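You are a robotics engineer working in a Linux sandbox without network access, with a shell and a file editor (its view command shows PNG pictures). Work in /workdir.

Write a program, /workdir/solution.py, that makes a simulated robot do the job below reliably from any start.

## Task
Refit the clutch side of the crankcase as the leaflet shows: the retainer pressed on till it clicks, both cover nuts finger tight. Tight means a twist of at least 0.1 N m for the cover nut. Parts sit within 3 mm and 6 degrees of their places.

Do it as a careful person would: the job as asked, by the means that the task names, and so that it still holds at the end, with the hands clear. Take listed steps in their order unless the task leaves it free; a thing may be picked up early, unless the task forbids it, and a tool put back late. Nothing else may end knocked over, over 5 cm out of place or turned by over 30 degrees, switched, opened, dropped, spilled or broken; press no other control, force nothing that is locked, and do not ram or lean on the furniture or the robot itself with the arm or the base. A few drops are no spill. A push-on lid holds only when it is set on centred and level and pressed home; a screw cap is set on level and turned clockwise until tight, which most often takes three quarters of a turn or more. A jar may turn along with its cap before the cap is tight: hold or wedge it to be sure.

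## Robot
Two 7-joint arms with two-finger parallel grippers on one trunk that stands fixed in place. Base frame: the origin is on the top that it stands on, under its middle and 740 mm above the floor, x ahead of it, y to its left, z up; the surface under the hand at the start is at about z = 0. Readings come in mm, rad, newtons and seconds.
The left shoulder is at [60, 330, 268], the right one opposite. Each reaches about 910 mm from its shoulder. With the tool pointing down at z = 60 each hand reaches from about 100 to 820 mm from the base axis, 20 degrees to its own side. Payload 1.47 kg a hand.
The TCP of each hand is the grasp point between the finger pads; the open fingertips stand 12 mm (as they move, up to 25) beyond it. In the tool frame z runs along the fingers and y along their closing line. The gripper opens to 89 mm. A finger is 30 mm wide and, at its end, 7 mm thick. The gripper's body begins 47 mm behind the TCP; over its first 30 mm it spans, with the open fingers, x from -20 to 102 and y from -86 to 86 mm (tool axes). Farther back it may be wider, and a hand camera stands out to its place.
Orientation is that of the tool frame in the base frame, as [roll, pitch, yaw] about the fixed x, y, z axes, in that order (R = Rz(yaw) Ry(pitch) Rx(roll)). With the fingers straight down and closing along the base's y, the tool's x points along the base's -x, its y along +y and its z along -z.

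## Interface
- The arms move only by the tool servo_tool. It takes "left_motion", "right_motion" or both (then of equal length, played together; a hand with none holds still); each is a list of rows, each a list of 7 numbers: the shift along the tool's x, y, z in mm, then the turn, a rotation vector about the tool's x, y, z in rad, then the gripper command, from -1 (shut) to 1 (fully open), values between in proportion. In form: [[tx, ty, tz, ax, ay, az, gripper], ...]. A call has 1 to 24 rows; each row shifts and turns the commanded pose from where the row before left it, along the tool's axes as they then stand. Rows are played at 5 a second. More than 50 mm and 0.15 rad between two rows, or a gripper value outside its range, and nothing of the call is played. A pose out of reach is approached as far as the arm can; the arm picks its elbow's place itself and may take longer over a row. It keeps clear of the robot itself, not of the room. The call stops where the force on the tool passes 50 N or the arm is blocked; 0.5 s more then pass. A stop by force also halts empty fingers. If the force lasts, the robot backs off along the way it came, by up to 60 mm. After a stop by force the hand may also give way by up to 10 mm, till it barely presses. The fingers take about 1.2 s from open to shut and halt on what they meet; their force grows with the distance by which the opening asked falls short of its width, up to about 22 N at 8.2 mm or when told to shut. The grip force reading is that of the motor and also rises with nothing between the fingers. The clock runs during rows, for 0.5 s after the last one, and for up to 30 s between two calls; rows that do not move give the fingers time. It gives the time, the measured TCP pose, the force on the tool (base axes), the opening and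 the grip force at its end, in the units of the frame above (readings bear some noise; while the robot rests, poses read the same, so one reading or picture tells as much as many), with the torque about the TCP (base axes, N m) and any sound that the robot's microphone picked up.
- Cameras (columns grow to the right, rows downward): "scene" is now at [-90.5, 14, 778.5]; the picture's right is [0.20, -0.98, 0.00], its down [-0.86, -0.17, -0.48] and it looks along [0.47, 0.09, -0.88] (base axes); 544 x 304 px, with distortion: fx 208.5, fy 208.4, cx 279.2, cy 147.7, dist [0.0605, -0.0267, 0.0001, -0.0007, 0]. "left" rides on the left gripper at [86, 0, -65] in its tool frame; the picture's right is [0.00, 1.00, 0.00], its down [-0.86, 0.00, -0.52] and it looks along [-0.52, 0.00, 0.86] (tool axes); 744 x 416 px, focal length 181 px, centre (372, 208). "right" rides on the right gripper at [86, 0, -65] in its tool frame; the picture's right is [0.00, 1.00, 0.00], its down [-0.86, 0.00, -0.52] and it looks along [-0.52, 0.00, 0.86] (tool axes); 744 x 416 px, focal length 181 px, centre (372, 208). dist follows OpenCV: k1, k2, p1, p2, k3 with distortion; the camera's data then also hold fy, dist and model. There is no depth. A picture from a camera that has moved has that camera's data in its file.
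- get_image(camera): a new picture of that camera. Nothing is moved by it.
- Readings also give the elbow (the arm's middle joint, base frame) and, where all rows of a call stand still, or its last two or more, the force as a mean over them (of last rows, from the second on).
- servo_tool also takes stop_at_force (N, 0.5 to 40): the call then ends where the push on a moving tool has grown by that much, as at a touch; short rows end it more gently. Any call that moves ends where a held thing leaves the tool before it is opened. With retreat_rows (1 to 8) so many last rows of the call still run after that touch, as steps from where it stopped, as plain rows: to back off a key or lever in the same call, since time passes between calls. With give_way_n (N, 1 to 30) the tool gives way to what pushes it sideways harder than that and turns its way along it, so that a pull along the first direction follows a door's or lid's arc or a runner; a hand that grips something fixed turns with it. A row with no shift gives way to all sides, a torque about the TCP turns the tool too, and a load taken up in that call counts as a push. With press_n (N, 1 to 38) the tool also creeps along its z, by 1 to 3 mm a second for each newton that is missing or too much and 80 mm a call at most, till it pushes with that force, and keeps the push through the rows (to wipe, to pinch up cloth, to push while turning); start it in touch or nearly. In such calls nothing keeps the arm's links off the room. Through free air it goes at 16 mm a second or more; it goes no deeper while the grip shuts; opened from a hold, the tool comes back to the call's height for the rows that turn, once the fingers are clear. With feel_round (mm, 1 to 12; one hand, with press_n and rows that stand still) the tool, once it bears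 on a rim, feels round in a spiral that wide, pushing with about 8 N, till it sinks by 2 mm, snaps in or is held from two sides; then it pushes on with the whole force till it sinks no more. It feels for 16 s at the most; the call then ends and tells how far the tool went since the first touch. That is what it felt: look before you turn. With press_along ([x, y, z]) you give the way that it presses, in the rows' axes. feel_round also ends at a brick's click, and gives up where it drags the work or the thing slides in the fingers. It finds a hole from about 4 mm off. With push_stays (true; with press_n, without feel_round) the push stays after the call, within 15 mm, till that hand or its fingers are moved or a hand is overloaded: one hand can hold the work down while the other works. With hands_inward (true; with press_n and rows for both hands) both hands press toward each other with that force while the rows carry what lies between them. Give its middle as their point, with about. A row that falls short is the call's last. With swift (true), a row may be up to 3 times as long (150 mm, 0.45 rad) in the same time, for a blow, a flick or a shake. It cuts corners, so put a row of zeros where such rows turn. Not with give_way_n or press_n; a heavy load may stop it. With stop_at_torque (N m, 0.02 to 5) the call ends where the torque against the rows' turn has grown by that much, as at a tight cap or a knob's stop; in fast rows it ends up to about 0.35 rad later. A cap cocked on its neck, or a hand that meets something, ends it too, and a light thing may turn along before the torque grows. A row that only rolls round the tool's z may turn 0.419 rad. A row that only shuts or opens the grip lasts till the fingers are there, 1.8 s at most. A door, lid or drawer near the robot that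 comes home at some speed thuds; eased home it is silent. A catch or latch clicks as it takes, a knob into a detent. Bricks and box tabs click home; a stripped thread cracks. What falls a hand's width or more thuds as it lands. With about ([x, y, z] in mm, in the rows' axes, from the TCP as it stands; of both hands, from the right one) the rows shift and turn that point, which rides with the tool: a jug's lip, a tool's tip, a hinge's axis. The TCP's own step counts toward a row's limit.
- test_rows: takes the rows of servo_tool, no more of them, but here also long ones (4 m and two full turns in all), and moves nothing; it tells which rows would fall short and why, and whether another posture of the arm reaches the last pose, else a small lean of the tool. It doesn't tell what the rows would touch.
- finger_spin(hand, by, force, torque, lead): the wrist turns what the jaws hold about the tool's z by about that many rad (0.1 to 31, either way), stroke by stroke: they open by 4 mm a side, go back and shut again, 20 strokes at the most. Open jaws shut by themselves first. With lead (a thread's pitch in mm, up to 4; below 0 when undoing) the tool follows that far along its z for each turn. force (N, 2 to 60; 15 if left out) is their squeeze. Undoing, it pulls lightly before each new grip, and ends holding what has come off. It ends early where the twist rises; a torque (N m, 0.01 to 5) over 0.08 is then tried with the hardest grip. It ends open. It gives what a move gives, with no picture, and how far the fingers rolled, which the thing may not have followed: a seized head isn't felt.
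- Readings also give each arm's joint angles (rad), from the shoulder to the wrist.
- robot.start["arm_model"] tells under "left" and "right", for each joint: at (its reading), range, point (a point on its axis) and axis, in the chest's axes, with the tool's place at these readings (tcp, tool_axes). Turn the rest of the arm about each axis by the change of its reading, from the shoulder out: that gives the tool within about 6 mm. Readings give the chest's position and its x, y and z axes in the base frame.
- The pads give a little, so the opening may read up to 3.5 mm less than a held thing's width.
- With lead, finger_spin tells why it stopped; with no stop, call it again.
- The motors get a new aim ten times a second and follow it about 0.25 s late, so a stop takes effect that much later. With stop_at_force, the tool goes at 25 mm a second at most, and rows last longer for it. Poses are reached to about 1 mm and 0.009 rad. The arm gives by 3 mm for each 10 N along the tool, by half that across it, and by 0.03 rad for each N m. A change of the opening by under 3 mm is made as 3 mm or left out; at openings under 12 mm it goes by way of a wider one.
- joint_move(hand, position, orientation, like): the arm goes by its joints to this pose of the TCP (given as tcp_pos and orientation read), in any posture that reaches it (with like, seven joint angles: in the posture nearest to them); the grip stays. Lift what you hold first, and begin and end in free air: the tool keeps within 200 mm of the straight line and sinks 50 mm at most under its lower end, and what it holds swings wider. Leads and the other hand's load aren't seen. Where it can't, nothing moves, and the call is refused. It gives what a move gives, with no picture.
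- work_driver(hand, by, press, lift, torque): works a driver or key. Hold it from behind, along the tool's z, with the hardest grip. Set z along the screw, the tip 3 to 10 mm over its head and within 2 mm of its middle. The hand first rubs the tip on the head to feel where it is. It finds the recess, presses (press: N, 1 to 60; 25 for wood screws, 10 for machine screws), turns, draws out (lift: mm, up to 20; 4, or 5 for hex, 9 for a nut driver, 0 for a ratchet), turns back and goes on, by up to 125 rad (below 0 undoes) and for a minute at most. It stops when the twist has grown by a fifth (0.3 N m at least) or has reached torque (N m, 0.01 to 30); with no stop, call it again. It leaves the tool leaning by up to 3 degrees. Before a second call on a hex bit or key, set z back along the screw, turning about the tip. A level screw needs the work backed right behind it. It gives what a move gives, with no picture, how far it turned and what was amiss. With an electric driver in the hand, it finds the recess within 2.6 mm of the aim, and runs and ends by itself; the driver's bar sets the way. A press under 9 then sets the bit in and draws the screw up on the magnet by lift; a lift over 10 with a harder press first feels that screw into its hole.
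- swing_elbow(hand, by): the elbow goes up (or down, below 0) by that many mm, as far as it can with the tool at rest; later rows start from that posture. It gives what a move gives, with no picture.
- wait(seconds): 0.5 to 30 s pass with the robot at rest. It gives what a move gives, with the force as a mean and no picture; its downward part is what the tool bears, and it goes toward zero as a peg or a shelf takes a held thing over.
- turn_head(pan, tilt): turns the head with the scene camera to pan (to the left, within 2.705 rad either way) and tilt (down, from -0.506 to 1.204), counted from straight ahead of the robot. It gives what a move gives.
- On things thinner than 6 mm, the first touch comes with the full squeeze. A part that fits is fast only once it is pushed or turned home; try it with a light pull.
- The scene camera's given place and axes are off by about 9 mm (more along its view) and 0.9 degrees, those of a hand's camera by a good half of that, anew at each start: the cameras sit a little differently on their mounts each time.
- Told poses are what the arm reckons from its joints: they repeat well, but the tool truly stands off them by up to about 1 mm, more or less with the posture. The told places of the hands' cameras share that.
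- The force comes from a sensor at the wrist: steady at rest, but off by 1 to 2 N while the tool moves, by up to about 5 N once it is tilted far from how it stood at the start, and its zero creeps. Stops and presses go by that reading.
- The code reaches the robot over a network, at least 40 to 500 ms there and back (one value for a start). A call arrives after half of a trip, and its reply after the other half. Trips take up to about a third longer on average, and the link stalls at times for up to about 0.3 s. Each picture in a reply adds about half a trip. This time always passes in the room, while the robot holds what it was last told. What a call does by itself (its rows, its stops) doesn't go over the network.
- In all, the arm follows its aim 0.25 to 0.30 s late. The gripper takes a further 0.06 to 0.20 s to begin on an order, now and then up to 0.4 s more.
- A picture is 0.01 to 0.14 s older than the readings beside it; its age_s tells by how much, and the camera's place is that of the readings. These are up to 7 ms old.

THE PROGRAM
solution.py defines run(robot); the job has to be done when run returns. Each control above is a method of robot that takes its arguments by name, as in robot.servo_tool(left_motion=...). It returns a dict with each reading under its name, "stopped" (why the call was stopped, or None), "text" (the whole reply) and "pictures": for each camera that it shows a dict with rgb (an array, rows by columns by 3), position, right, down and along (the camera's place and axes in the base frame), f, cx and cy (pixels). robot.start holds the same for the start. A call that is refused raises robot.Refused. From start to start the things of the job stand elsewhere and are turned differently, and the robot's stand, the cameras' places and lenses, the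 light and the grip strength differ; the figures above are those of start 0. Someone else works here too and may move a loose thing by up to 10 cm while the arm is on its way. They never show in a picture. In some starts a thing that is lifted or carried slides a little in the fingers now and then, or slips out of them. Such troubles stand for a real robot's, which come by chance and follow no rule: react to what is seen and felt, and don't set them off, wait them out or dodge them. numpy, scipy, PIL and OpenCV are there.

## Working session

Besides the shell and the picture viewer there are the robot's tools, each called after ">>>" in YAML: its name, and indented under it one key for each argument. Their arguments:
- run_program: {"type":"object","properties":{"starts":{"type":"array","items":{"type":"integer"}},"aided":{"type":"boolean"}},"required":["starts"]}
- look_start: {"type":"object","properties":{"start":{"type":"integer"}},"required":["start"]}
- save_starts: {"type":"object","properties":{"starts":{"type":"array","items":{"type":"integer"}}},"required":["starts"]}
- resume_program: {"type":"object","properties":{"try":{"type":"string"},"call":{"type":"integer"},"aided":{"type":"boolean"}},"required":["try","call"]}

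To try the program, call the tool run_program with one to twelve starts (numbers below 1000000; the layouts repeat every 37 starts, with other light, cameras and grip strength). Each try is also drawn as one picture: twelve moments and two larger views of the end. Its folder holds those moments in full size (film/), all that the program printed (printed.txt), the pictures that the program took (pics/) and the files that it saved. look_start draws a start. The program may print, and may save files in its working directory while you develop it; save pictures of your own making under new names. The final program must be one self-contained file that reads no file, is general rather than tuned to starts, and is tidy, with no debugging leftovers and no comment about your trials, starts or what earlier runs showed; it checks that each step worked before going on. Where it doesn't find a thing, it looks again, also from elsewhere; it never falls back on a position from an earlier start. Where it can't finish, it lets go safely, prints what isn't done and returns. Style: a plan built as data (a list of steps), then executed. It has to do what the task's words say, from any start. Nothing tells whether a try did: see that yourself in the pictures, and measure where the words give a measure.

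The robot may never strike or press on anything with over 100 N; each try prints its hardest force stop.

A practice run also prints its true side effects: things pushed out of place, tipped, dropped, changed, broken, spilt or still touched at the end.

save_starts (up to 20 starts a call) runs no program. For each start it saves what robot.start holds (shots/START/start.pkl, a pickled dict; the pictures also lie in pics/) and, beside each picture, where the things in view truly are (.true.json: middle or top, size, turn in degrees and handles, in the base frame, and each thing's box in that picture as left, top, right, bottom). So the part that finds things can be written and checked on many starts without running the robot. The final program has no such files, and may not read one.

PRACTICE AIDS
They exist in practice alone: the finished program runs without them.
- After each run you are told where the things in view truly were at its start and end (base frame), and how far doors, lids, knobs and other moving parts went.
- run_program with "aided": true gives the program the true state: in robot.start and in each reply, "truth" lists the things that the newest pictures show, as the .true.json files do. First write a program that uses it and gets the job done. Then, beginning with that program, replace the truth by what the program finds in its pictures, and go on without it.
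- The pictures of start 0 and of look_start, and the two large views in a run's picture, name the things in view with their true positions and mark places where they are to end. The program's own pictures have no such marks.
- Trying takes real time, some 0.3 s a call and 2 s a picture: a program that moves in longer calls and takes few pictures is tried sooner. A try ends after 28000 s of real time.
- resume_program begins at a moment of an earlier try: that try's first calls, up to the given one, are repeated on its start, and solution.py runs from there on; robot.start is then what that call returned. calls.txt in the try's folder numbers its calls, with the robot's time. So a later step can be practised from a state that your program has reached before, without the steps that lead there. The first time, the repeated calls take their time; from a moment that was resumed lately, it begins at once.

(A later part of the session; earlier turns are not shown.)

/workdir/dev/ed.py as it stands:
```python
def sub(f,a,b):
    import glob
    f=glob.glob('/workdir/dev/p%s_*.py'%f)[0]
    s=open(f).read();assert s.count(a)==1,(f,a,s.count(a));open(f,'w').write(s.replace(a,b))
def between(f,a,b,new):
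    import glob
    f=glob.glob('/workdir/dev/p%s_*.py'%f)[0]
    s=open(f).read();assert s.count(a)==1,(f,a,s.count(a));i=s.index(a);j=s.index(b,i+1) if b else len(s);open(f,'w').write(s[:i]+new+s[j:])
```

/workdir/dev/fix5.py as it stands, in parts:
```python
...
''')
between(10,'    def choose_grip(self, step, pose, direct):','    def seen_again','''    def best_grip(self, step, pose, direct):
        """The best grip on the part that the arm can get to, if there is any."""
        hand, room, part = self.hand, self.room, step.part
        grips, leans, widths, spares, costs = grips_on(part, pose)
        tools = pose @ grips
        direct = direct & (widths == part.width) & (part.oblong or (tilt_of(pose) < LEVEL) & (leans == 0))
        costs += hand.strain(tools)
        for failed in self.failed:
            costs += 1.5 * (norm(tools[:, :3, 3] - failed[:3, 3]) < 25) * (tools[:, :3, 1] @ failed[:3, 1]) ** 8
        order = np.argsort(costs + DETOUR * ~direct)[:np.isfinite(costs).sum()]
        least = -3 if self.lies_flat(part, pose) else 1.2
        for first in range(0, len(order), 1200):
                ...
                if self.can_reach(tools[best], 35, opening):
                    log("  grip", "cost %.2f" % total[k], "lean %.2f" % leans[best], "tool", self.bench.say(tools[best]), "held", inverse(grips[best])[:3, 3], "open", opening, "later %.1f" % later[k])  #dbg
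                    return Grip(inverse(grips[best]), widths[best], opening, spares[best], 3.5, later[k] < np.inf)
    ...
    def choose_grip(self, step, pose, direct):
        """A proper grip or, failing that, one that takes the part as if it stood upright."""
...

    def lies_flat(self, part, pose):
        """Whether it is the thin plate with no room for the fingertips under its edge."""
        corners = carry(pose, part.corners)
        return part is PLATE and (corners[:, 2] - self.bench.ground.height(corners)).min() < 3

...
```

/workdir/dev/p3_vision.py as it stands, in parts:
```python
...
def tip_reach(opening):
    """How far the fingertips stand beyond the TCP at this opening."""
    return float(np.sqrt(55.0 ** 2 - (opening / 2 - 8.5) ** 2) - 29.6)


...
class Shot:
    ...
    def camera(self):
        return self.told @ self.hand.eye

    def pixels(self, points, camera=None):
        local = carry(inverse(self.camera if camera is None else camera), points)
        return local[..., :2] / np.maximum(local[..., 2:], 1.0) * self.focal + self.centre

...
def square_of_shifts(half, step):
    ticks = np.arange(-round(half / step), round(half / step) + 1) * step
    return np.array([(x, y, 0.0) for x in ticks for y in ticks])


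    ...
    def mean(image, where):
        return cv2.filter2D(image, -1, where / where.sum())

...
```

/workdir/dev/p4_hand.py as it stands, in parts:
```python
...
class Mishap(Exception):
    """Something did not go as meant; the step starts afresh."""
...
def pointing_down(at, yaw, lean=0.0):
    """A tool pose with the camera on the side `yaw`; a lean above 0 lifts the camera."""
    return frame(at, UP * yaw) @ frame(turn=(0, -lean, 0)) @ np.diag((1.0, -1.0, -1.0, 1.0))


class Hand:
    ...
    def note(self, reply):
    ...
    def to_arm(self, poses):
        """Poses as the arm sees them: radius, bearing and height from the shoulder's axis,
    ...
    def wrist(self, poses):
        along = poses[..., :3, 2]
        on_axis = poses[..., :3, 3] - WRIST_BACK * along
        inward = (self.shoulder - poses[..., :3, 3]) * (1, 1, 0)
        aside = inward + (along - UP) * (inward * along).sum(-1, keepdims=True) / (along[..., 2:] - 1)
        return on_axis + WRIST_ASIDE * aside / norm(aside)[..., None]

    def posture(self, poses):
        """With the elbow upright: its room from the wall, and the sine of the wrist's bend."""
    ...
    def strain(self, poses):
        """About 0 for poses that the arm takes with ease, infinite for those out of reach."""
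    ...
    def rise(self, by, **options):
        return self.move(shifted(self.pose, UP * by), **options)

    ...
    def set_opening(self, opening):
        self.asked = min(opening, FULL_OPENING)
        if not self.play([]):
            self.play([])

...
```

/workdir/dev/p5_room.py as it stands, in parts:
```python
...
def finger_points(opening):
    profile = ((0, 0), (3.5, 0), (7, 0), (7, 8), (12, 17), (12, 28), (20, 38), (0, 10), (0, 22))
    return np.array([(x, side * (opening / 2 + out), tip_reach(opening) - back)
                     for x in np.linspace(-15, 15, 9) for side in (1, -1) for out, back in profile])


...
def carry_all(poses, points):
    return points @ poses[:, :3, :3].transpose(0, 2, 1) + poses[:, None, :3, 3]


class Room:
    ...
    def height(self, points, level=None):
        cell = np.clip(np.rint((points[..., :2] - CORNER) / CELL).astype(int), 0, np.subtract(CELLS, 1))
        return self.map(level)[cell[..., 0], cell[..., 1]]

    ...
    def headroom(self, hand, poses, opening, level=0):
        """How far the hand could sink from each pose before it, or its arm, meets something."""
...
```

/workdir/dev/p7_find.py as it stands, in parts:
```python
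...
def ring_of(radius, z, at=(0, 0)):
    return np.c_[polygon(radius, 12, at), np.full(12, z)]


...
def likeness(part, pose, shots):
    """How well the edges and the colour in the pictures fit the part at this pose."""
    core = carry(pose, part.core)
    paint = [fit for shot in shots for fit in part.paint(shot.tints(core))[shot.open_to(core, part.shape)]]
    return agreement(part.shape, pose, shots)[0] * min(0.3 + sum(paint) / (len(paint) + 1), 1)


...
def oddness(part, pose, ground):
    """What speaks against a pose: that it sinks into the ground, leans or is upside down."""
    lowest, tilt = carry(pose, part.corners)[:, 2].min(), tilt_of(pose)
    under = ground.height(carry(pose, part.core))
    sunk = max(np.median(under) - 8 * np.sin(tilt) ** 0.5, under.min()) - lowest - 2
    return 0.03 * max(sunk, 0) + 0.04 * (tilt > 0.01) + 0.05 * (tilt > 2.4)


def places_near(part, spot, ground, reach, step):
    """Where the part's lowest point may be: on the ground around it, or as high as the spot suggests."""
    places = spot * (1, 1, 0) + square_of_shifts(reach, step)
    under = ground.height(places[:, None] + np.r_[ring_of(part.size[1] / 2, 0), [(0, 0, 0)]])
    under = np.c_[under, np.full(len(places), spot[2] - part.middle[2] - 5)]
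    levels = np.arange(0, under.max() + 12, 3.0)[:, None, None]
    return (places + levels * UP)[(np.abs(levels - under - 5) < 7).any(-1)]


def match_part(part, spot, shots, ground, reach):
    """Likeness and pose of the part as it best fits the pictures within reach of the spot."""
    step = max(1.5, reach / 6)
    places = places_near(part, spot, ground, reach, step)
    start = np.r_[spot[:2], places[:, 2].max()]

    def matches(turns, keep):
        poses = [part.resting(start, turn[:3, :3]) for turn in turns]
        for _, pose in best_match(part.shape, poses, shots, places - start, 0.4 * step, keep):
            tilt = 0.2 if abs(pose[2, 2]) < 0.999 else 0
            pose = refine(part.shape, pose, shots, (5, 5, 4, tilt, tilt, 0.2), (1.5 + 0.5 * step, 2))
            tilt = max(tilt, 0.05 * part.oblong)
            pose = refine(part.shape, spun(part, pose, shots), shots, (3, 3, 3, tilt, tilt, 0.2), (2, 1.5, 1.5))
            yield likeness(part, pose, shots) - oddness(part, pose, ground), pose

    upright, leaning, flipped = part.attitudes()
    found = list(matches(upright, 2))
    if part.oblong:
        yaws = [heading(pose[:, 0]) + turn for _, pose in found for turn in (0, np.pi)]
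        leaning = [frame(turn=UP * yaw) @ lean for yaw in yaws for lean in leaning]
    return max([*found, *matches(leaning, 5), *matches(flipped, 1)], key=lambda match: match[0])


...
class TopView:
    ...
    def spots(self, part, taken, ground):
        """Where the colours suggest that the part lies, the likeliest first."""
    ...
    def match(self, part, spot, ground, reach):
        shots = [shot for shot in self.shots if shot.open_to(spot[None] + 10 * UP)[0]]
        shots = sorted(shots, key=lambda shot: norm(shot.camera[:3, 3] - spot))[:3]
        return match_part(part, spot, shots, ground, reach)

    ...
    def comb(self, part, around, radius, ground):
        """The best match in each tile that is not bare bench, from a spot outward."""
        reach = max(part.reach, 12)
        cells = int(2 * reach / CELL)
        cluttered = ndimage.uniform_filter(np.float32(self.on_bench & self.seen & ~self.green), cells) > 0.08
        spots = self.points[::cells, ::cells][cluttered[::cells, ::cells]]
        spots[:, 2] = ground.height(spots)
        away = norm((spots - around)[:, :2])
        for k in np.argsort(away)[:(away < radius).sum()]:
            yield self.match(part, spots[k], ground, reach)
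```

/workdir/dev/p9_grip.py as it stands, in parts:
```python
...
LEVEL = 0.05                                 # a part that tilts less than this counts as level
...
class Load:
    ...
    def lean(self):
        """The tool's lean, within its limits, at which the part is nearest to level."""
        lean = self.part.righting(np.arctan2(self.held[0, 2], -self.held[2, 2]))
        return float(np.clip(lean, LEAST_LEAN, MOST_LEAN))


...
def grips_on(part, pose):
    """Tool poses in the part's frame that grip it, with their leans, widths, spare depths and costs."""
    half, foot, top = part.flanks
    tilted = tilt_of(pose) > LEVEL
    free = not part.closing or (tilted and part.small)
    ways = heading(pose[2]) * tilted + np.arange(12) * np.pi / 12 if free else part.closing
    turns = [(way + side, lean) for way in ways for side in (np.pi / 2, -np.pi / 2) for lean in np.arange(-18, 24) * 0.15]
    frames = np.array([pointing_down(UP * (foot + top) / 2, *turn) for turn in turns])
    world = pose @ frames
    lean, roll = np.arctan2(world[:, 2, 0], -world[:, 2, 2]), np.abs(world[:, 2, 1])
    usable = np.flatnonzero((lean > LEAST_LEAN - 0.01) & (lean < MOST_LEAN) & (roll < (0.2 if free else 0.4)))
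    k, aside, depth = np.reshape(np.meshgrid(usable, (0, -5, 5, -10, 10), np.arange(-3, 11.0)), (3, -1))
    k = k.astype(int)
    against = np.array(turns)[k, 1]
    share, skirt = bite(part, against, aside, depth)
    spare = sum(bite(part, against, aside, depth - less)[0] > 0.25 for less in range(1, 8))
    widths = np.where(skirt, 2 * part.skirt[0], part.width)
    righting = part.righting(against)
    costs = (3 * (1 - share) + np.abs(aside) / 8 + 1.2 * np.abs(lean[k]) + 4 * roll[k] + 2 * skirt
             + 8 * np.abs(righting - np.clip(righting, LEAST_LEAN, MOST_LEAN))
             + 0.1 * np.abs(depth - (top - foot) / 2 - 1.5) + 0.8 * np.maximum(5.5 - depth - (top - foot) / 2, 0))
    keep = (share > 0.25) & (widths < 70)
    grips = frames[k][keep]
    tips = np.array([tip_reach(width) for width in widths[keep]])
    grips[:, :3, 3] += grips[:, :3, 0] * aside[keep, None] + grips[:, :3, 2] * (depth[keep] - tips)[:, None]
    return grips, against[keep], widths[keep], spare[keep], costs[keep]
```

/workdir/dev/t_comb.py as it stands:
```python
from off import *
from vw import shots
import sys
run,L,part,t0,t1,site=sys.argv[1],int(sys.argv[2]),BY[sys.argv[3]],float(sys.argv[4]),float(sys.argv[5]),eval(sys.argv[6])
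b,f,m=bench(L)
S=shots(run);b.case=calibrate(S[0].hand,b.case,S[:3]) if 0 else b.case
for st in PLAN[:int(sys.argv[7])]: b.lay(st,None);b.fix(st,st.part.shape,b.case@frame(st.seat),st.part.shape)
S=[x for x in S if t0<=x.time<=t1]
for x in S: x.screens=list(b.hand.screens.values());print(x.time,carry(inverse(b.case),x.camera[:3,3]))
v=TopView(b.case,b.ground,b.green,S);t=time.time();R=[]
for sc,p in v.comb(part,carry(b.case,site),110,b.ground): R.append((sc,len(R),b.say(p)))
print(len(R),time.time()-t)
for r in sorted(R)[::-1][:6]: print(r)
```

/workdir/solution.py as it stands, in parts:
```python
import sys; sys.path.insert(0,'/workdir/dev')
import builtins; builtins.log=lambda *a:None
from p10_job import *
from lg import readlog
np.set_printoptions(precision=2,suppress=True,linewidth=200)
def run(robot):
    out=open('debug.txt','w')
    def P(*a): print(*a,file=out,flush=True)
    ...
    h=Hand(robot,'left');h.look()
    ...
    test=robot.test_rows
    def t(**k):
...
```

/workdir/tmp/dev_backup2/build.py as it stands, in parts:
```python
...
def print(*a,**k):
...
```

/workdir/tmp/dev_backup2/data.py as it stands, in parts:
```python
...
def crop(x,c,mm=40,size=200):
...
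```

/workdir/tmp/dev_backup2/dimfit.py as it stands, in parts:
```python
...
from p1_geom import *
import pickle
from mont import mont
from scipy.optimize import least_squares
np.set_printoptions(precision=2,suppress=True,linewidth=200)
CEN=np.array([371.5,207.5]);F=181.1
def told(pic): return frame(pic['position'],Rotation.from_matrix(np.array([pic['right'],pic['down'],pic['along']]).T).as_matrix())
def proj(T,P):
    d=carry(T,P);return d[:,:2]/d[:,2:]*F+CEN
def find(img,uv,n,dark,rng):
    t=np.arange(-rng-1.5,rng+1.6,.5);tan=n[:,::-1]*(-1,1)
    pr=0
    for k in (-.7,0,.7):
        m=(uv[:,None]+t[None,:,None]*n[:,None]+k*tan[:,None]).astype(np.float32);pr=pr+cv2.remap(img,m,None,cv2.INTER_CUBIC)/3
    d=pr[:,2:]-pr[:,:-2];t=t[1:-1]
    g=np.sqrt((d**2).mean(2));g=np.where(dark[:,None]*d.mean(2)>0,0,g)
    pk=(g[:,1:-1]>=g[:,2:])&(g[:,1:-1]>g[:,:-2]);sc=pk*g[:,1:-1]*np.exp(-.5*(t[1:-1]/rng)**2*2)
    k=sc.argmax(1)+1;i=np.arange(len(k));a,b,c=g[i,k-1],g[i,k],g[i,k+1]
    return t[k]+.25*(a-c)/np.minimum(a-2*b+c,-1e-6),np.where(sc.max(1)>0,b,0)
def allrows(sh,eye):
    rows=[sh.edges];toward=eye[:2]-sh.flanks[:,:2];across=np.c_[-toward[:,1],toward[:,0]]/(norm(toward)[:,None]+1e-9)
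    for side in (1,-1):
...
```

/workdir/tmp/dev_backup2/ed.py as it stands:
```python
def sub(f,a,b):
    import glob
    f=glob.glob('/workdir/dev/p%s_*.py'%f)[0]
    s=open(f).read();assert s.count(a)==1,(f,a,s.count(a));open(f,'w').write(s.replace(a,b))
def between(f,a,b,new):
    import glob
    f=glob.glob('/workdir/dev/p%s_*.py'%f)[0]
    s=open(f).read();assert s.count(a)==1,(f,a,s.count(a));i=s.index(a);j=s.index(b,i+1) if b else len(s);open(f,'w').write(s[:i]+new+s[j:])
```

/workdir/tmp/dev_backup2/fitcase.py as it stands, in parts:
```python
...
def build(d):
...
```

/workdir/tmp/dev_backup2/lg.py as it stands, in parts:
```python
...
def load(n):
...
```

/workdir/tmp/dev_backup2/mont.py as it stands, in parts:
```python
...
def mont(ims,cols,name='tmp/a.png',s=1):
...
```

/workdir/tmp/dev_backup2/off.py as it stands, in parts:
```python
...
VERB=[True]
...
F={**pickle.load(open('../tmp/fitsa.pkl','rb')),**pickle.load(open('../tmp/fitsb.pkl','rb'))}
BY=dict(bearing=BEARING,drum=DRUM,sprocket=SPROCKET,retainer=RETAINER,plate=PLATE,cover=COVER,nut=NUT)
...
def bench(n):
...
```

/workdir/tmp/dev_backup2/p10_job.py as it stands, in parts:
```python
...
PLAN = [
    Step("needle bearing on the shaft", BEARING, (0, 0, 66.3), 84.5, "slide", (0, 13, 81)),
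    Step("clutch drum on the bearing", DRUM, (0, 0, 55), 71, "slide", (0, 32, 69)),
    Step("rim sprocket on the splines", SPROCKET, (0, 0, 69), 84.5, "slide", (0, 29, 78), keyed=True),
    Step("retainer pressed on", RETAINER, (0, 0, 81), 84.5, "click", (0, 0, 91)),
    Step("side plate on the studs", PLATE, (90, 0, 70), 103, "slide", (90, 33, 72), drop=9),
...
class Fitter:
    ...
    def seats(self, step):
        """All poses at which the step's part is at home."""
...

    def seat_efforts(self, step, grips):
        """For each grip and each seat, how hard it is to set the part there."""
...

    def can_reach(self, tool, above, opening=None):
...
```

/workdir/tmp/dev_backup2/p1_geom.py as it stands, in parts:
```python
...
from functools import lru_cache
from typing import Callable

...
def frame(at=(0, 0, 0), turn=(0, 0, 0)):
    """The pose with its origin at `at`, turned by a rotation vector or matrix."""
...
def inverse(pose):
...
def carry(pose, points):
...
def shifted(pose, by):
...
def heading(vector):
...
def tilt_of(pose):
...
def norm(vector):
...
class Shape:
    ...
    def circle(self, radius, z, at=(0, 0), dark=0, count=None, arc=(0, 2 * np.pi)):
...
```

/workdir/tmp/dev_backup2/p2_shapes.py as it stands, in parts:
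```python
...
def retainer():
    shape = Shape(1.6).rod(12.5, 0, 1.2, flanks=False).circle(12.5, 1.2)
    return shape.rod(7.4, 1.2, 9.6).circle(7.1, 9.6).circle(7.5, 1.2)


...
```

```bash
cd /workdir/dev; sleep 45; cat ../tmp/o1 ../tmp/o2 | sort -n | tail -15
```

```text
22 case 0.64 cal 0.68 leaf 0.79 1 [] nu0.58 co0.81 nu0.48 pl0.92 be0.78 re0.78 dr0.64 sp0.65(d1.0 t34/34) 65s
23 case 0.64 cal 0.70 leaf 0.77 1 [] nu0.60 co0.79 pl0.81 nu0.63 be0.73 sp0.58 re0.73 dr0.76 59s
24 case 0.66 cal 0.69 leaf 0.80 1 [] co0.79 pl0.82 nu0.68 nu0.63 dr0.61 sp0.69 re0.48(d6.3 t168/152) 58s
25 case 0.69 cal 0.68 leaf 0.78 1 [] pl0.90 nu0.55 nu0.61 be0.66 dr0.77 sp0.65 re0.75 58s
26 case 0.65 cal 0.69 leaf 0.76 1 [] nu0.57 pl0.83 nu0.57 be0.77 sp0.65 re0.58 dr0.73 52s
27 case 0.69 cal 0.71 leaf 0.76 1 ['MISS retainer', 'MISS needle bearing', 'MISS cover nut'] co0.79 pl0.89 nu0.70 nu0.63 re0.76 be0.71 dr0.73 sp0.67 65s
28 case 0.66 cal 0.69 leaf 0.80 1 [] co0.80 pl0.87 nu0.62 re0.68 nu0.57 be0.62 sp0.69 dr0.77 59s
29 case 0.65 cal 0.68 leaf 0.80 1 [] nu0.64 nu0.54 co0.73 pl0.79 be0.77 sp0.72 re0.66 61s
30 case 0.69 cal 0.70 leaf 0.79 1 [] nu0.64 pl0.88 nu0.66 dr0.73 be0.76 sp0.59 re0.70 48s
31 case 0.69 cal 0.67 leaf 0.80 1 [] nu0.59 co0.78 pl0.88 nu0.62 dr0.73 sp0.62 be0.71 re0.65 51s
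32 case 0.63 cal 0.69 leaf 0.84 1 [] nu0.56 nu0.58 co0.78 pl0.89 be0.62(d2.4 t18/18) dr0.71 sp0.68 re0.73 51s
33 case 0.73 cal 0.67 leaf 0.75 1 [] co0.80 pl0.86 nu0.55 nu0.43 re0.62 sp0.60 dr0.69 be0.69 62s
34 case 0.72 cal 0.69 leaf 0.75 1 ['MISS cover nut'] sp0.65 dr0.66 be0.70 re0.63 nu0.50 nu0.69 pl0.87 co0.81 53s
35 case 0.70 cal 0.67 leaf 0.80 1 [] co0.81 pl0.87 nu0.64 nu0.54 dr0.73 sp0.61 be0.75 52s
36 case 0.72 cal 0.70 leaf 0.75 1 [] nu0.60 co0.78 pl0.88 nu0.55 be0.71 sp0.65 re0.65 dr0.76 56s
```

```bash
cd /workdir/dev; python fix5.py; cat > t_one.py <<'E'
from off import *
VERB[0]=False
ims=[]
for a in sys.argv[1:]:
    n,name=a.split(':');n=int(n)
    b,f,m=bench(n)
    for k,(nm,tt,ss) in enumerate(m['parts']):
        if nm==name:
            part=BY[nm];sc,p=match_part(part,carry(F[n,k],part.middle)+(2,-2,0),ss[:2],b.ground,max(9,part.reach/3))
            print(a,'%.2f'%sc,b.say(p),'| stored %.2f'%likeness(part,F[n,k],ss[:2]),b.say(F[n,k]),'odd %.2f'%oddness(part,F[n,k],b.ground),'true',carry(inverse(b.case),tt['centre']).round(1),tt.get('size'))
            ims+=[ov(x,[(part.shape,p)],250,10) for x in ss[:2]]
mont(ims,6,'tmp/a.png')
E
python t_one.py 5:bearing 22:sprocket 24:retainer 32:bearing 19:sprocket 21:sprocket
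```

```text
5:bearing 0.25 [-135.5  212.1    0.8] tilt 0.0 yaw 137.2 | stored 0.26 [-135.4  212.1    0.6] tilt 0.0 yaw 124.4 odd 0.00 true [-134.7  211.5    7. ] [16.0, 16.0, 14.0]
22:sprocket 0.65 [-135.3   93.5    9.3] tilt 34.1 yaw 143.7 | stored 0.61 [-133.3   93.2    7.6] tilt 0.0 yaw 148.6 odd 0.00 true [-131.   93.   14.] [36.0, 36.0, 9.0]
24:retainer 0.48 [-172.2  -48.8    9.1] tilt 152.4 yaw -45.2 | stored 0.51 [-173.7  -47.7    6.5] tilt 39.3 yaw 135.0 odd 0.04 true [-170.8  -48.6   11. ] [25.0, 22.0, 10.0]
32:bearing 0.62 [-74.4 -38.5   9.3] tilt 17.9 yaw 140.0 | stored 0.76 [-76.  -35.    7.3] tilt 0.0 yaw 139.2 odd 0.00 true [-75.7 -36.   15. ] [16.0, 16.0, 14.0]
19:sprocket 0.43 [-91.7   7.    7.5] tilt 24.5 yaw 173.5 | stored 0.45 [-91.6   7.    7.6] tilt 26.4 yaw 132.6 odd 0.04 true [-94.1   6.   11. ] [36.0, 36.0, 9.0]
21:sprocket 0.42 [ 6.6 84.1  4.5] tilt 14.9 yaw -172.7 | stored 0.39 [ 6.6 84.1  4.3] tilt 16.0 yaw 149.2 odd 0.04 true [ 6.7 85.7  9. ] [36.0, 36.0, 9.0]
```

View /workdir/tmp/a.png

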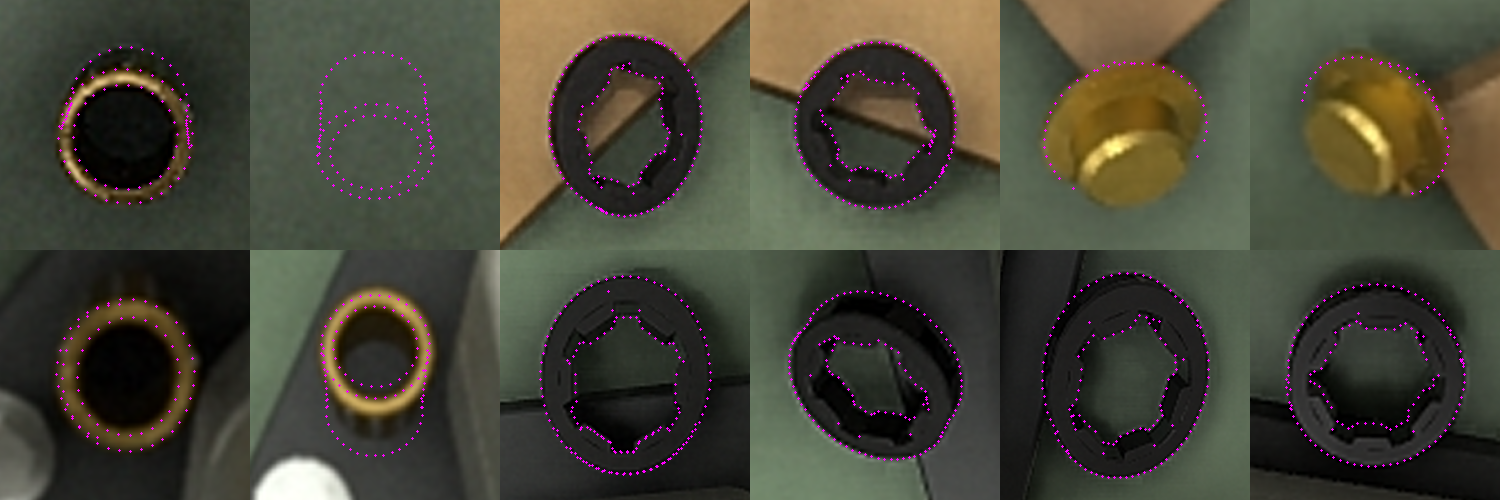

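```bash
cd /workdir/dev; cat > fix6.py <<'E'
from ed import *
between(7,'def places_near(','def match_part','''def places_near(part, spot, ground, reach, step):
    """Where the part's lowest point may be, on the ground or as high as the spot suggests;
    and one of these places that is near the spot and in the open."""
    foot = np.r_[spot[:2], max(spot[2] - part.middle[2], 0)]
    places = foot * (1, 1, 0) + square_of_shifts(reach, step)
    under = ground.height(places[:, None] + np.r_[ring_of(part.size[1] / 2, 0), [(0, 0, 0)]])
    levels = np.arange(max(foot[2] // 3 - 5, 0), foot[2] // 3 + 7)[:, None, None] * 3
    borne = (np.abs(levels - under - 5) < 7).any(-1) | (np.abs(levels - foot[2]) < 7)[..., 0]
    places, buried = (places + levels * UP)[borne], np.maximum(under - levels, 0).mean(-1)[borne]
    return places, places[np.argmin(norm(places - foot) + 3 * buried)]


''')
sub(7,'''    places = places_near(part, spot, ground, reach, step)
    start = np.r_[spot[:2], places[:, 2].max()]
''','''    places, start = places_near(part, spot, ground, reach, step)
''')
sub(7,"0.05 * (tilt > 2.4)","0.07 * (tilt > 2.4)")
sub(2,"circle(12.5, 1.2)\n","circle(12.5, 1.2).circle(4.2, 0, count=20)\n")
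between(7,'''        spots[:, 2] = ground.height(spots)
''',None,'''        away = norm((spots - around)[:, :2])
        for spot in spots[np.argsort(away)[:(away < radius).sum()]]:
            heights = ground.height(spot + square_of_shifts(reach, 3))
            while len(heights) > 8:
                level = heights.min()
                heights = heights[heights > level + 20]
                yield self.match(part, np.r_[spot[:2], level + 5 + part.middle[2]], ground, reach)
''')
E
python fix6.py; export OMP_NUM_THREADS=1 OPENBLAS_NUM_THREADS=1; python t_one.py 22:sprocket 24:retainer 32:bearing 19:sprocket 21:sprocket 34:retainer 13:retainer 7:bearing & python t_comb.py 020_start44 7 sprocket 265 270 "(0,0,0)" 2 | tail -7; wait
```

```text
22:sprocket 0.65 [-135.3   93.5    9.3] tilt 34.1 yaw 143.7 | stored 0.61 [-133.3   93.2    7.6] tilt 0.0 yaw 148.6 odd 0.00 true [-131.   93.   14.] [36.0, 36.0, 9.0]
24:retainer 0.46 [-173.7  -47.7    6.5] tilt 39.2 yaw 126.3 | stored 0.50 [-173.7  -47.7    6.5] tilt 39.3 yaw 135.0 odd 0.04 true [-170.8  -48.6   11. ] [25.0, 22.0, 10.0]
32:bearing 0.76 [-76.  -35.    7.4] tilt 0.0 yaw 140.1 | stored 0.76 [-76.  -35.    7.3] tilt 0.0 yaw 139.2 odd 0.00 true [-75.7 -36.   15. ] [16.0, 16.0, 14.0]
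19:sprocket 0.43 [-91.7   7.    7.5] tilt 24.5 yaw 173.5 | stored 0.45 [-91.6   7.    7.6] tilt 26.4 yaw 132.6 odd 0.04 true [-94.1   6.   11. ] [36.0, 36.0, 9.0]
21:sprocket 0.42 [ 6.6 84.1  4.5] tilt 14.9 yaw -172.7 | stored 0.39 [ 6.6 84.1  4.3] tilt 16.0 yaw 149.2 odd 0.04 true [ 6.7 85.7  9. ] [36.0, 36.0, 9.0]
34:retainer 0.63 [ 15.3 -71.3   6.9] tilt 36.8 yaw 97.0 | stored 0.67 [ 15.2 -71.4   6.8] tilt 36.1 yaw 96.1 odd 0.04 true [ 14.8 -75.   11. ] [25.0, 22.0, 10.0]
13:retainer 0.78 [134.8  57.    8.2] tilt 0.0 yaw 134.8 | stored 0.78 [134.8  57.    8.2] tilt 0.0 yaw 133.4 odd 0.00 true [134.4  56.8  13. ] [25.0, 22.0, 10.0]
7:bearing 0.82 [133.8  63.1   8.5] tilt 0.0 yaw 141.1 | stored 0.83 [133.9  63.1   8.4] tilt 0.0 yaw 137.7 odd 0.00 true [133.8  62.2  15. ] [16.0, 16.0, 14.0]
80 54.790281772613525
(np.float64(0.5596415804460716), 10, '[17.5 36.8 53. ] tilt 0.0 yaw 127.6')
(np.float64(0.5569834975535995), 6, '[17.5 36.8 53. ] tilt 0.0 yaw 128.1')
(np.float64(0.24378511297291725), 35, '[ 18.7 -66.5  34. ] tilt 85.2 yaw -177.5')
(np.float64(0.22298861263850547), 69, '[ 81.4 -55.5  34.7] tilt 66.3 yaw 176.2')
(np.float64(0.17326102247640557), 56, '[ 52.7 -44.1  71.1] tilt 92.5 yaw 159.6')
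(np.float64(0.16844578864320664), 27, '[  3.6 -64.8  38.4] tilt 90.8 yaw 179.7')
```

```bash
cd /workdir/dev; cat > build.py <<'E'
"""python build.py [final] [drop=name,name]: concatenates the parts into ../solution.py"""
import sys,re,glob
final='final' in sys.argv
files=sorted(glob.glob('/workdir/dev/p[0-9]*_*.py'),key=lambda f:int(re.search(r'/p(\d+)_',f).group(1)))
parts=[]
for f in files:
    s=open(f).read()
    if '#---\n' in s: s=s.split('#---\n',1)[1]
    parts.append(s.strip('\n')+'\n')
s='\n\n'.join(parts)
if final:
    s=''.join(l for l in s.splitlines(True) if '#dbg' not in l)
    assert 'log(' not in re.sub(r'np\.log\(','',s)
else:
    s+='''

import pickle
np.set_printoptions(precision=2,suppress=True,linewidth=200)
cv2.setNumThreads(1)
TAG=['']
def log(*a):
    if a[0]=='STEP': TAG[0]=a[1]
    print(*a,file=_dbg,flush=True)
_dbg=open('debug.txt','w');_print=print
def print(*a,**k):
    _print(*a,**k)
    if 'file' not in k: _print('!!',*a,file=_dbg,flush=True)
_f=open('log.stream','wb');_look=Hand.look
def _logged(h):
    s=_look(h)
    pickle.dump(dict(tag=TAG[0],hand=h.name,told=s.told,rgb=s.rgb.astype(np.uint8),eye=h.eye.copy(),opening=h.opening,time=h.reply['time'],held=h.load and h.load.held,grey=h.grey),_f);_f.flush()
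    return s
Hand.look=_logged
'''
    for a in sys.argv:
        if a.startswith('drop='):
            s+='''
# practice only: lets a part go on its way to the seat, once, to exercise the recovery
DROP=%r;_rng=np.random.default_rng();_done=set();_line_up=Fitter.line_up
def _dropping(f,step):
    if step in _done or not any(d in step.part.name for d in DROP): return _line_up(f,step)
    _done.add(step);hand=f.hand;travel=f.room.travel
    def cut(hand,end,opening=None,rest=1):
        route=f.room.route(hand,end);n=len(route)
        k=int(_rng.integers(max(n-6,1),n+1) if _rng.random()<0.5 else _rng.integers(1,n+1))
        rows=hand.rows(route[:k]+route[k-1:k]*2)
        for r in rows[-4:]: r[6]=min(2*(hand.opening+9)/89-1,1)
        for i in range(0,len(rows),24): hand.note(hand.robot.servo_tool(**{hand.name+'_motion':rows[i:i+24]}))
        log('  DROP',k,n,f.bench.say(hand.pose@hand.load.held),round(hand.reply['time']))
        load,hand.load=hand.load,None;hand.rise(25);hand.set_opening(0);hand.load=load
        raise Mishap('TEST DROP')
    f.room.travel=cut
    try: return _line_up(f,step)
    finally: f.room.travel=travel
Fitter.line_up=_dropping
'''%(a[5:].split(','),)
out=[a for a in sys.argv[1:] if a.endswith('.py')]
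open(out[0] if out else '/workdir/solution.py','w').write(s)
compile(s,'solution.py','exec');print(len(s.splitlines()),'lines')
E
python build.py; export OMP_NUM_THREADS=1; cat > t_plan.py <<'E'
"""offline: a grip for each part of each layout, and a route to its seat"""
from off import *
VERB[0]=False
for n in map(int,sys.argv[1:]):
    b,f,m=bench(n);h=b.hand;out=[];t=time.time()
    for st in PLAN:
        if st in b.loose:
            pose=b.loose[st]
            if tilt_of(pose)<LEVEL: pose=frame(pose[:3,3],UP*heading(pose[:,0]))
            b.lay(st,None);h.load=None;h.opening=89
            h.pose=pointing_down(carry(b.case,(0,0,170)),heading(b.case[:3,3]-h.shoulder))
            try:
                g=f.choose_grip(st,pose,True);tool=pose@inverse(g.held);ok=''
                if g.direct:
                    h.pose=shifted(tool,25*UP);h.load=Load(st.part,g.held,g.width);h.opening=g.width
                    e=f.seat_efforts(st,inverse(g.held)[None])[0];seat=f.seats(st)[e.argmin()]@inverse(g.held)
                    ok='' if f.can_reach(seat,st.entry-st.seat[2]+10) else 'NOROUTE'
                    if e.min()>1.6: ok+='e%.1f'%e.min()
                out.append('%s:%s%s%s'%(st.part.name.split()[-1][:2],'D' if g.direct else 'l%.2f'%Load(st.part,g.held,1).lean(),' lump'*(g.doubt>3.5),ok)+(' z%.0f'%(g.held[2,3]-tip_reach(g.width)) if st.part is PLATE else ''))
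            except Mishap as e: out.append('%s:FAIL'%st.part.name)
        f.fitted[st]=b.case@frame(st.seat);b.fix(st,st.part.shape,f.fitted[st],st.part.shape)
    print(n,' '.join(out),'%.0fs'%(time.time()-t),flush=True)
E
(python t_plan.py $(seq 0 2 36) > ../tmp/o1 2>&1 &  python t_plan.py $(seq 1 2 35) > ../tmp/o2 2>&1; wait); cat ../tmp/o1 ../tmp/o2 | sort -n
```

```text
1885 lines
0 be:l-0.45 dr:D sp:D re:D pl:D z-3 co:D nu:D nu:D 6s
1 be:D dr:l0.75 sp:D re:D pl:D z-3 co:D nu:D nu:D 6s
2 be:D dr:D sp:D re:D pl:De1.9 z-5 co:D nu:D nu:l-0.45 6s
3 be:l1.15 dr:l0.15 sp:D re:D pl:D z-3 co:D nu:D nu:D 5s
4 be:D sp:D re:D pl:D z-4 co:D nu:D nu:D 5s
5 be:D dr:D sp:D re:D pl:D z-3 co:D nu:D nu:l0.75 4s
6 be:D dr:D sp:l-0.60 re:D pl:De2.8 z-4 co:D nu:D nu:l-0.45 4s
7 be:D dr:l0.30 sp:D re:D pl:D z-3 co:D nu:D nu:D 6s
8 be:D dr:D sp:D re:D pl:De2.4 z-4 co:D nu:l-0.15 nu:D 6s
9 be:D dr:D sp:D re:l0.15 pl:D z-3 co:D nu:l-0.60 nu:D 4s
10 be:D dr:D sp:D re:D pl:D z-3 co:D nu:D nu:l-0.60 5s
11 be:D dr:D sp:D re:D pl:D z-3 co:D nu:l-0.45 nu:D 4s
12 be:D dr:D sp:D re:D pl:De2.0 z-4 co:D nu:D nu:l-0.30 5s
13 be:D dr:D sp:D re:D pl:De2.7 z-5 co:D nu:D nu:D 5s
14 be:D dr:D sp:D re:D pl:De2.2 z-4 co:D nu:D nu:D 4s
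15 be:D dr:l-0.15 sp:D re:D pl:D z-5 co:D nu:l0.30 nu:D 6s
16 be:D dr:D sp:D re:D pl:D z-3 co:D nu:D nu:D 5s
17 be:D dr:D sp:l0.75 re:D pl:De1.6 z-6 co:D nu:D nu:D 6s
18 be:l0.30 dr:l0.60 sp:D re:D pl:D z-3 co:D nu:D nu:D 6s
19 be:D dr:l0.15 sp:l0.30 re:D pl:D z-3 co:D nu:D nu:D 5s
20 be:D dr:l0.15 sp:l-0.60 re:D pl:De2.0 z-4 co:D nu:D nu:D 4s
21 be:D dr:D sp:l0.30 re:D pl:D z-3 co:D nu:D nu:D 5s
22 be:D dr:l-0.00 sp:D re:D pl:D z-3 co:D nu:D nu:l1.15 6s
23 be:D dr:l0.45 sp:D re:D pl:D z-3 co:D nu:D nu:D 6s
24 dr:D sp:D re:l-0.45 pl:D z-3 co:D nu:D nu:D 4s
25 be:l-0.15 dr:D sp:D re:D pl:D z-3 nu:l-0.45 nu:l-0.30 8s
26 be:D dr:l0.75 sp:D re:l0.15 pl:D z-3 nu:l-0.45 nu:D 3s
27 be:D dr:D sp:l-0.30 re:D pl:De2.7 z-5 co:D cover nut:FAIL nu:D 6s
28 be:D dr:D sp:D re:D pl:De2.2 z-4 co:D nu:D nu:D 6s
29 be:D sp:D re:D pl:D z-3 co:D nu:l-0.45 nu:l-0.60 4s
30 be:D dr:D sp:D re:D pl:De2.7 z-5 nu:D nu:D 6s
31 be:D dr:D sp:D re:D pl:De2.7 z-5 co:D nu:l-0.45 nu:D 6s
32 be:D dr:D sp:D re:D pl:D z-3 co:D nu:D nu:D 6s
33 be:D dr:D sp:D re:D pl:D z-3 co:D nu:l-0.45 nu:l1.15 5s
34 be:D dr:l-0.15 sp:D retainer:FAIL pl:D z-3 co:D nu:l-0.60 cover nut:FAIL 6s
35 be:l0.45 dr:D sp:D pl:D z-3 co:D nu:D nu:l-0.45 4s
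36 be:D dr:l0.15 sp:D re:D pl:D z-3 co:D nu:l-0.30 nu:l-0.60 6s
```

```bash
cd /workdir/dev; cat > t_g.py <<'E'
from off import *
for n,k in ((27,6),(34,3),(34,7)):
    b,f,m=bench(n);step=PLAN[k];pose=b.loose[step]
    for s in PLAN[:k+1]: b.lay(s,None)
    h=b.hand;print(n,step.name,b.say(pose),'base',pose[:3,3],h.to_arm(pose)[:2])
    if tilt_of(pose)<LEVEL: pose=frame(pose[:3,3],UP*heading(pose[:,0]))
    grips,leans,widths,spares,costs=grips_on(step.part,pose);tools=pose@grips
    ok=np.isfinite(h.strain(tools));print(len(grips),ok.sum())
    o=step.part.width+7
    hr=b.room.headroom(h,tools,o);fg=b.room.gap(carry_all(tools,finger_points(o)),0)
    print(' headroom',np.percentile(hr,[50,90,100]),'in reach',hr[ok].max() if ok.any() else None,'fingers',fg.max(),fg[ok].max() if ok.any() else None)
    span=norm(h.wrist(tools)-h.shoulder);bend=h.posture(tools)[1];g=hr>1.2
    print(' clear',g.sum(),'span',np.percentile(span[g],[0,50,100]) if g.any() else 0,'bend',np.percentile(bend[g],[0,50,100]) if g.any() else 0)
    print([ (s.part.name,b.say(p)) for s,p in b.loose.items() if norm(p[:3,3]-pose[:3,3])<150])
E
python t_g.py; python t_one.py 27:nut 34:nut 34:retainer
```

```text
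27 first cover nut tight [116.5 -61.4   7.9] tilt 0.0 yaw 143.8 base [339.65 351.04   7.94] [280.6    0.08]
4590 3450
 headroom [-45.1  -35.26 -23.96] in reach -25.755274857087148 fingers -14.642099203773995 -25.755274857087148
 clear 0 span 0 bend 0
[]
34 retainer pressed on [ 15.2 -71.4   6.8] tilt 36.1 yaw 96.1 base [182.59 289.59   6.85] [129.2   -0.32]
4170 1549
 headroom [-102.32  -45.22   -3.05] in reach -22.303203171063217 fingers 8.609522475105269 8.609522475105269
 clear 0 span 0 bend 0
[('cover nut', '[  79.  -191.3   -0.1] tilt 0.0 yaw 131.3'), ('cover nut', '[148.3 -45.8   8. ] tilt 0.0 yaw 112.2')]
34 second cover nut tight [148.3 -45.8   8. ] tilt 0.0 yaw 112.2 base [208.58 156.61   8.  ] [228.49  -0.86]
4590 2942
 headroom [-48.5  -37.68   2.59] in reach 2.585007885889283 fingers 2.585007885889283 2.585007885889283
 clear 2 span [156.   156.07 156.13] bend [0.46 0.46 0.47]
[]
27:nut 0.70 [116.5 -61.4   8.1] tilt 0.0 yaw 143.9 | stored 0.70 [116.5 -61.4   7.9] tilt 0.0 yaw 143.8 odd 0.00 true [116.3 -62.5  14. ] [17.0, 15.0, 12.0]
27:nut 0.63 [ 95.  111.    0.3] tilt 0.0 yaw 173.9 | stored 0.63 [ 95.  111.1   0.3] tilt 0.0 yaw 174.9 odd 0.00 true [ 94.3 109.9   6. ] [17.0, 15.0, 12.0]
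34:nut 0.50 [  79.  -191.3   -0.1] tilt 0.0 yaw 127.8 | stored 0.50 [  79.  -191.3   -0.1] tilt 0.0 yaw 131.3 odd 0.00 true [  78.5 -192.2    6. ] [17.0, 15.0, 12.0]
34:nut 0.69 [148.2 -45.8   8. ] tilt 0.0 yaw 167.2 | stored 0.69 [148.3 -45.8   8. ] tilt 0.0 yaw 112.2 odd 0.00 true [147.9 -46.4  14. ] [17.0, 15.0, 12.0]
34:retainer 0.63 [ 15.3 -71.3   6.9] tilt 36.8 yaw 97.0 | stored 0.67 [ 15.2 -71.4   6.8] tilt 36.1 yaw 96.1 odd 0.04 true [ 14.8 -75.   11. ] [25.0, 22.0, 10.0]/workdir/dev/p4_hand.py:63: RuntimeWarning: invalid value encountered in divide
  level = x[..., :2] + z[..., :2] * x[..., 2:] / (1 - z[..., 2:])
```

```bash
cd /workdir/dev; cat > fix7.py <<'E'
from ed import *
sub(9,"(roll < (0.2 if free else 0.4))","(roll < (0.55 if part is COVER else 0.2))")
s=open('p9_grip.py').read()
s=s.replace('''    """Tool poses in the part's frame that grip it, with their leans, widths, spare depths and costs."""''','''    """Tool poses in the part's frame that grip its flanks, with their widths, spare depths and costs."""''')
s=s.replace("    return grips, against[keep], widths[keep], spare[keep], costs[keep]\n","    return grips, widths[keep], spare[keep], costs[keep]\n")
s+='''

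def makeshift_grips_on(part, pose):
    """The like for grips from any side, which only serve to get a part out of a corner."""
    grips, widths, costs = [], [], []
    for yaw, lean, roll in product(np.arange(24) * np.pi / 12, np.arange(-2, 4) * 0.3, np.arange(-2, 3) * 0.25):
        grip = inverse(pose) @ pointing_down(carry(pose, part.middle), yaw, lean) @ frame(turn=(roll, 0, 0))
        corners = carry(inverse(grip), part.corners)
        (_, left, _), (_, right, far) = corners.min(0), corners.max(0)
        width = 2 * np.ceil((right - left) / 2)
        for aside, depth in product((0, -6, 6, -11, 11), (0, 2, 4, 7, 11)) if width < 64 else ():
            grips.append(shifted(grip, grip[:3, :3] @ (aside, (left + right) / 2, depth - tip_reach(width))))
            widths.append(width)
            costs.append(abs(aside) / 6 + abs(lean) + 2 * abs(roll) + 0.3 * abs(far - depth)
                         + 5 * abs(grip[2, 1]) * norm(grip[:2, 1]))
    return np.reshape(grips, (-1, 4, 4)), np.array(widths), np.full(len(grips), 2), np.array(costs)
'''
open('p9_grip.py','w').write(s)
sub(1,"from typing import","from itertools import product\nfrom typing import")
sub(10,'''    def best_grip(self, step, pose, direct):
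        """The best grip on the part that the arm can get to, if there is any."""
        hand, room, part = self.hand, self.room, step.part
        grips, leans, widths, spares, costs = grips_on(part, pose)
        tools = pose @ grips
        direct = direct & (widths == part.width) & (part.oblong or (tilt_of(pose) < LEVEL) & (leans == 0))
''','''    def best_grip(self, step, pose, choices, direct):
        """The best of the grips that the arm can get to, if there is any."""
        hand, room, part = self.hand, self.room, step.part
        grips, widths, spares, costs = choices
        tools = pose @ grips
        direct = direct & (widths == part.width) & (part.oblong or (tilt_of(pose) < LEVEL) & (grips[:, 2, 2] < -0.999))
''')
sub(10,'''"lean %.2f" % leans[best], ''','''"lean %.2f" % Load(part, inverse(grips[best]), 0).lean(), ''')
between(10,'    def choose_grip(','    def lies_flat','''    def choose_grip(self, step, pose, direct):
        part = step.part
        if grip := self.best_grip(step, pose, grips_on(part, pose), direct):
            return grip
        if grip := self.best_grip(step, pose, makeshift_grips_on(part, pose), False):
            log("  makeshift")  #dbg
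            grip.doubt = 0.45 * part.width + 2
            return grip
        raise Mishap("no grip on it is in reach")

''')
sub(4,"x[..., 2:] / (1 - z[..., 2:])","x[..., 2:] / (1.000001 - z[..., 2:])")
E
python fix7.py; sed -i 's/VERB\[0\]=False/VERB[0]=len(sys.argv)<4/' t_plan.py; export OMP_NUM_THREADS=1; python t_plan.py 27 34 | grep -B2 -A1 "makeshift\|FAIL"| cut -c1-200
```

```text
  grip cost 0.94 lean -0.00 tool [378.8 139.2  48.4] tilt 180.0 yaw 155.6 held [ 0.    0.   47.29] open 64.5 later 0.1
  grip cost 0.61 lean -0.00 tool [ 95.  111.1  28.3] tilt 180.0 yaw 144.9 held [ 0.    0.   27.96] open 27.0 later 0.0
27 be:D dr:D sp:l-0.30 re:D pl:De2.7 z-5 co:D cover nut:FAIL nu:D 9s
  grip cost 2.82 lean 0.00 tool [-116.6    6.1   27. ] tilt 180.0 yaw 173.4 held [ 0.    0.   27.39] open 29.3 later 0.7
--
  grip cost 1.40 lean -0.00 tool [401.4 217.6  48.6] tilt 180.0 yaw -39.9 held [ 0.    0.   47.29] open 64.5 later 0.5
  grip cost 11.80 lean -0.60 tool [  82.7 -188.1   31.5] tilt 145.6 yaw 41.3 held [13.73  0.   28.81] open 27.0 later inf
34 be:D dr:l-0.15 sp:D retainer:FAIL pl:D z-3 co:D nu:l-0.60 cover nut:FAIL 11s
```

```bash
cd /workdir/dev; cat > t_v.py <<'E'
from off import *
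ims=[]
for n,k in ((27,6),(34,3),(34,7)):
    b,f,m=bench(n);step=PLAN[k];pose=b.loose[step];c=carry(pose,step.part.middle)
    ss=sorted(m['shots'],key=lambda x:norm(x.camera[:3,3]-c))[:2]
    for x in ss:
        im=crop(x,c,65,500);uv=x.pixels(c[None])[0];kk=500/(130*x.focal/carry(inverse(x.camera),c)[2])
        for name in ('case',b.hand.name):
            sh,P=b.room.things[name]
            for cor,foot,top in sh.solids:
                p=(x.pixels(carry(P,np.c_[cor,np.full(len(cor),top)]))-uv)*kk+250
                if np.abs(p).max()<1e4: cv2.polylines(im,[p.astype(np.int32)],True,(255,0,255),1)
        ims.append(im)
mont([ims[i] for i in (0,2,4,1,3,5)],3,'tmp/a.png')
E
python t_v.py
```

```text
(no output)
```

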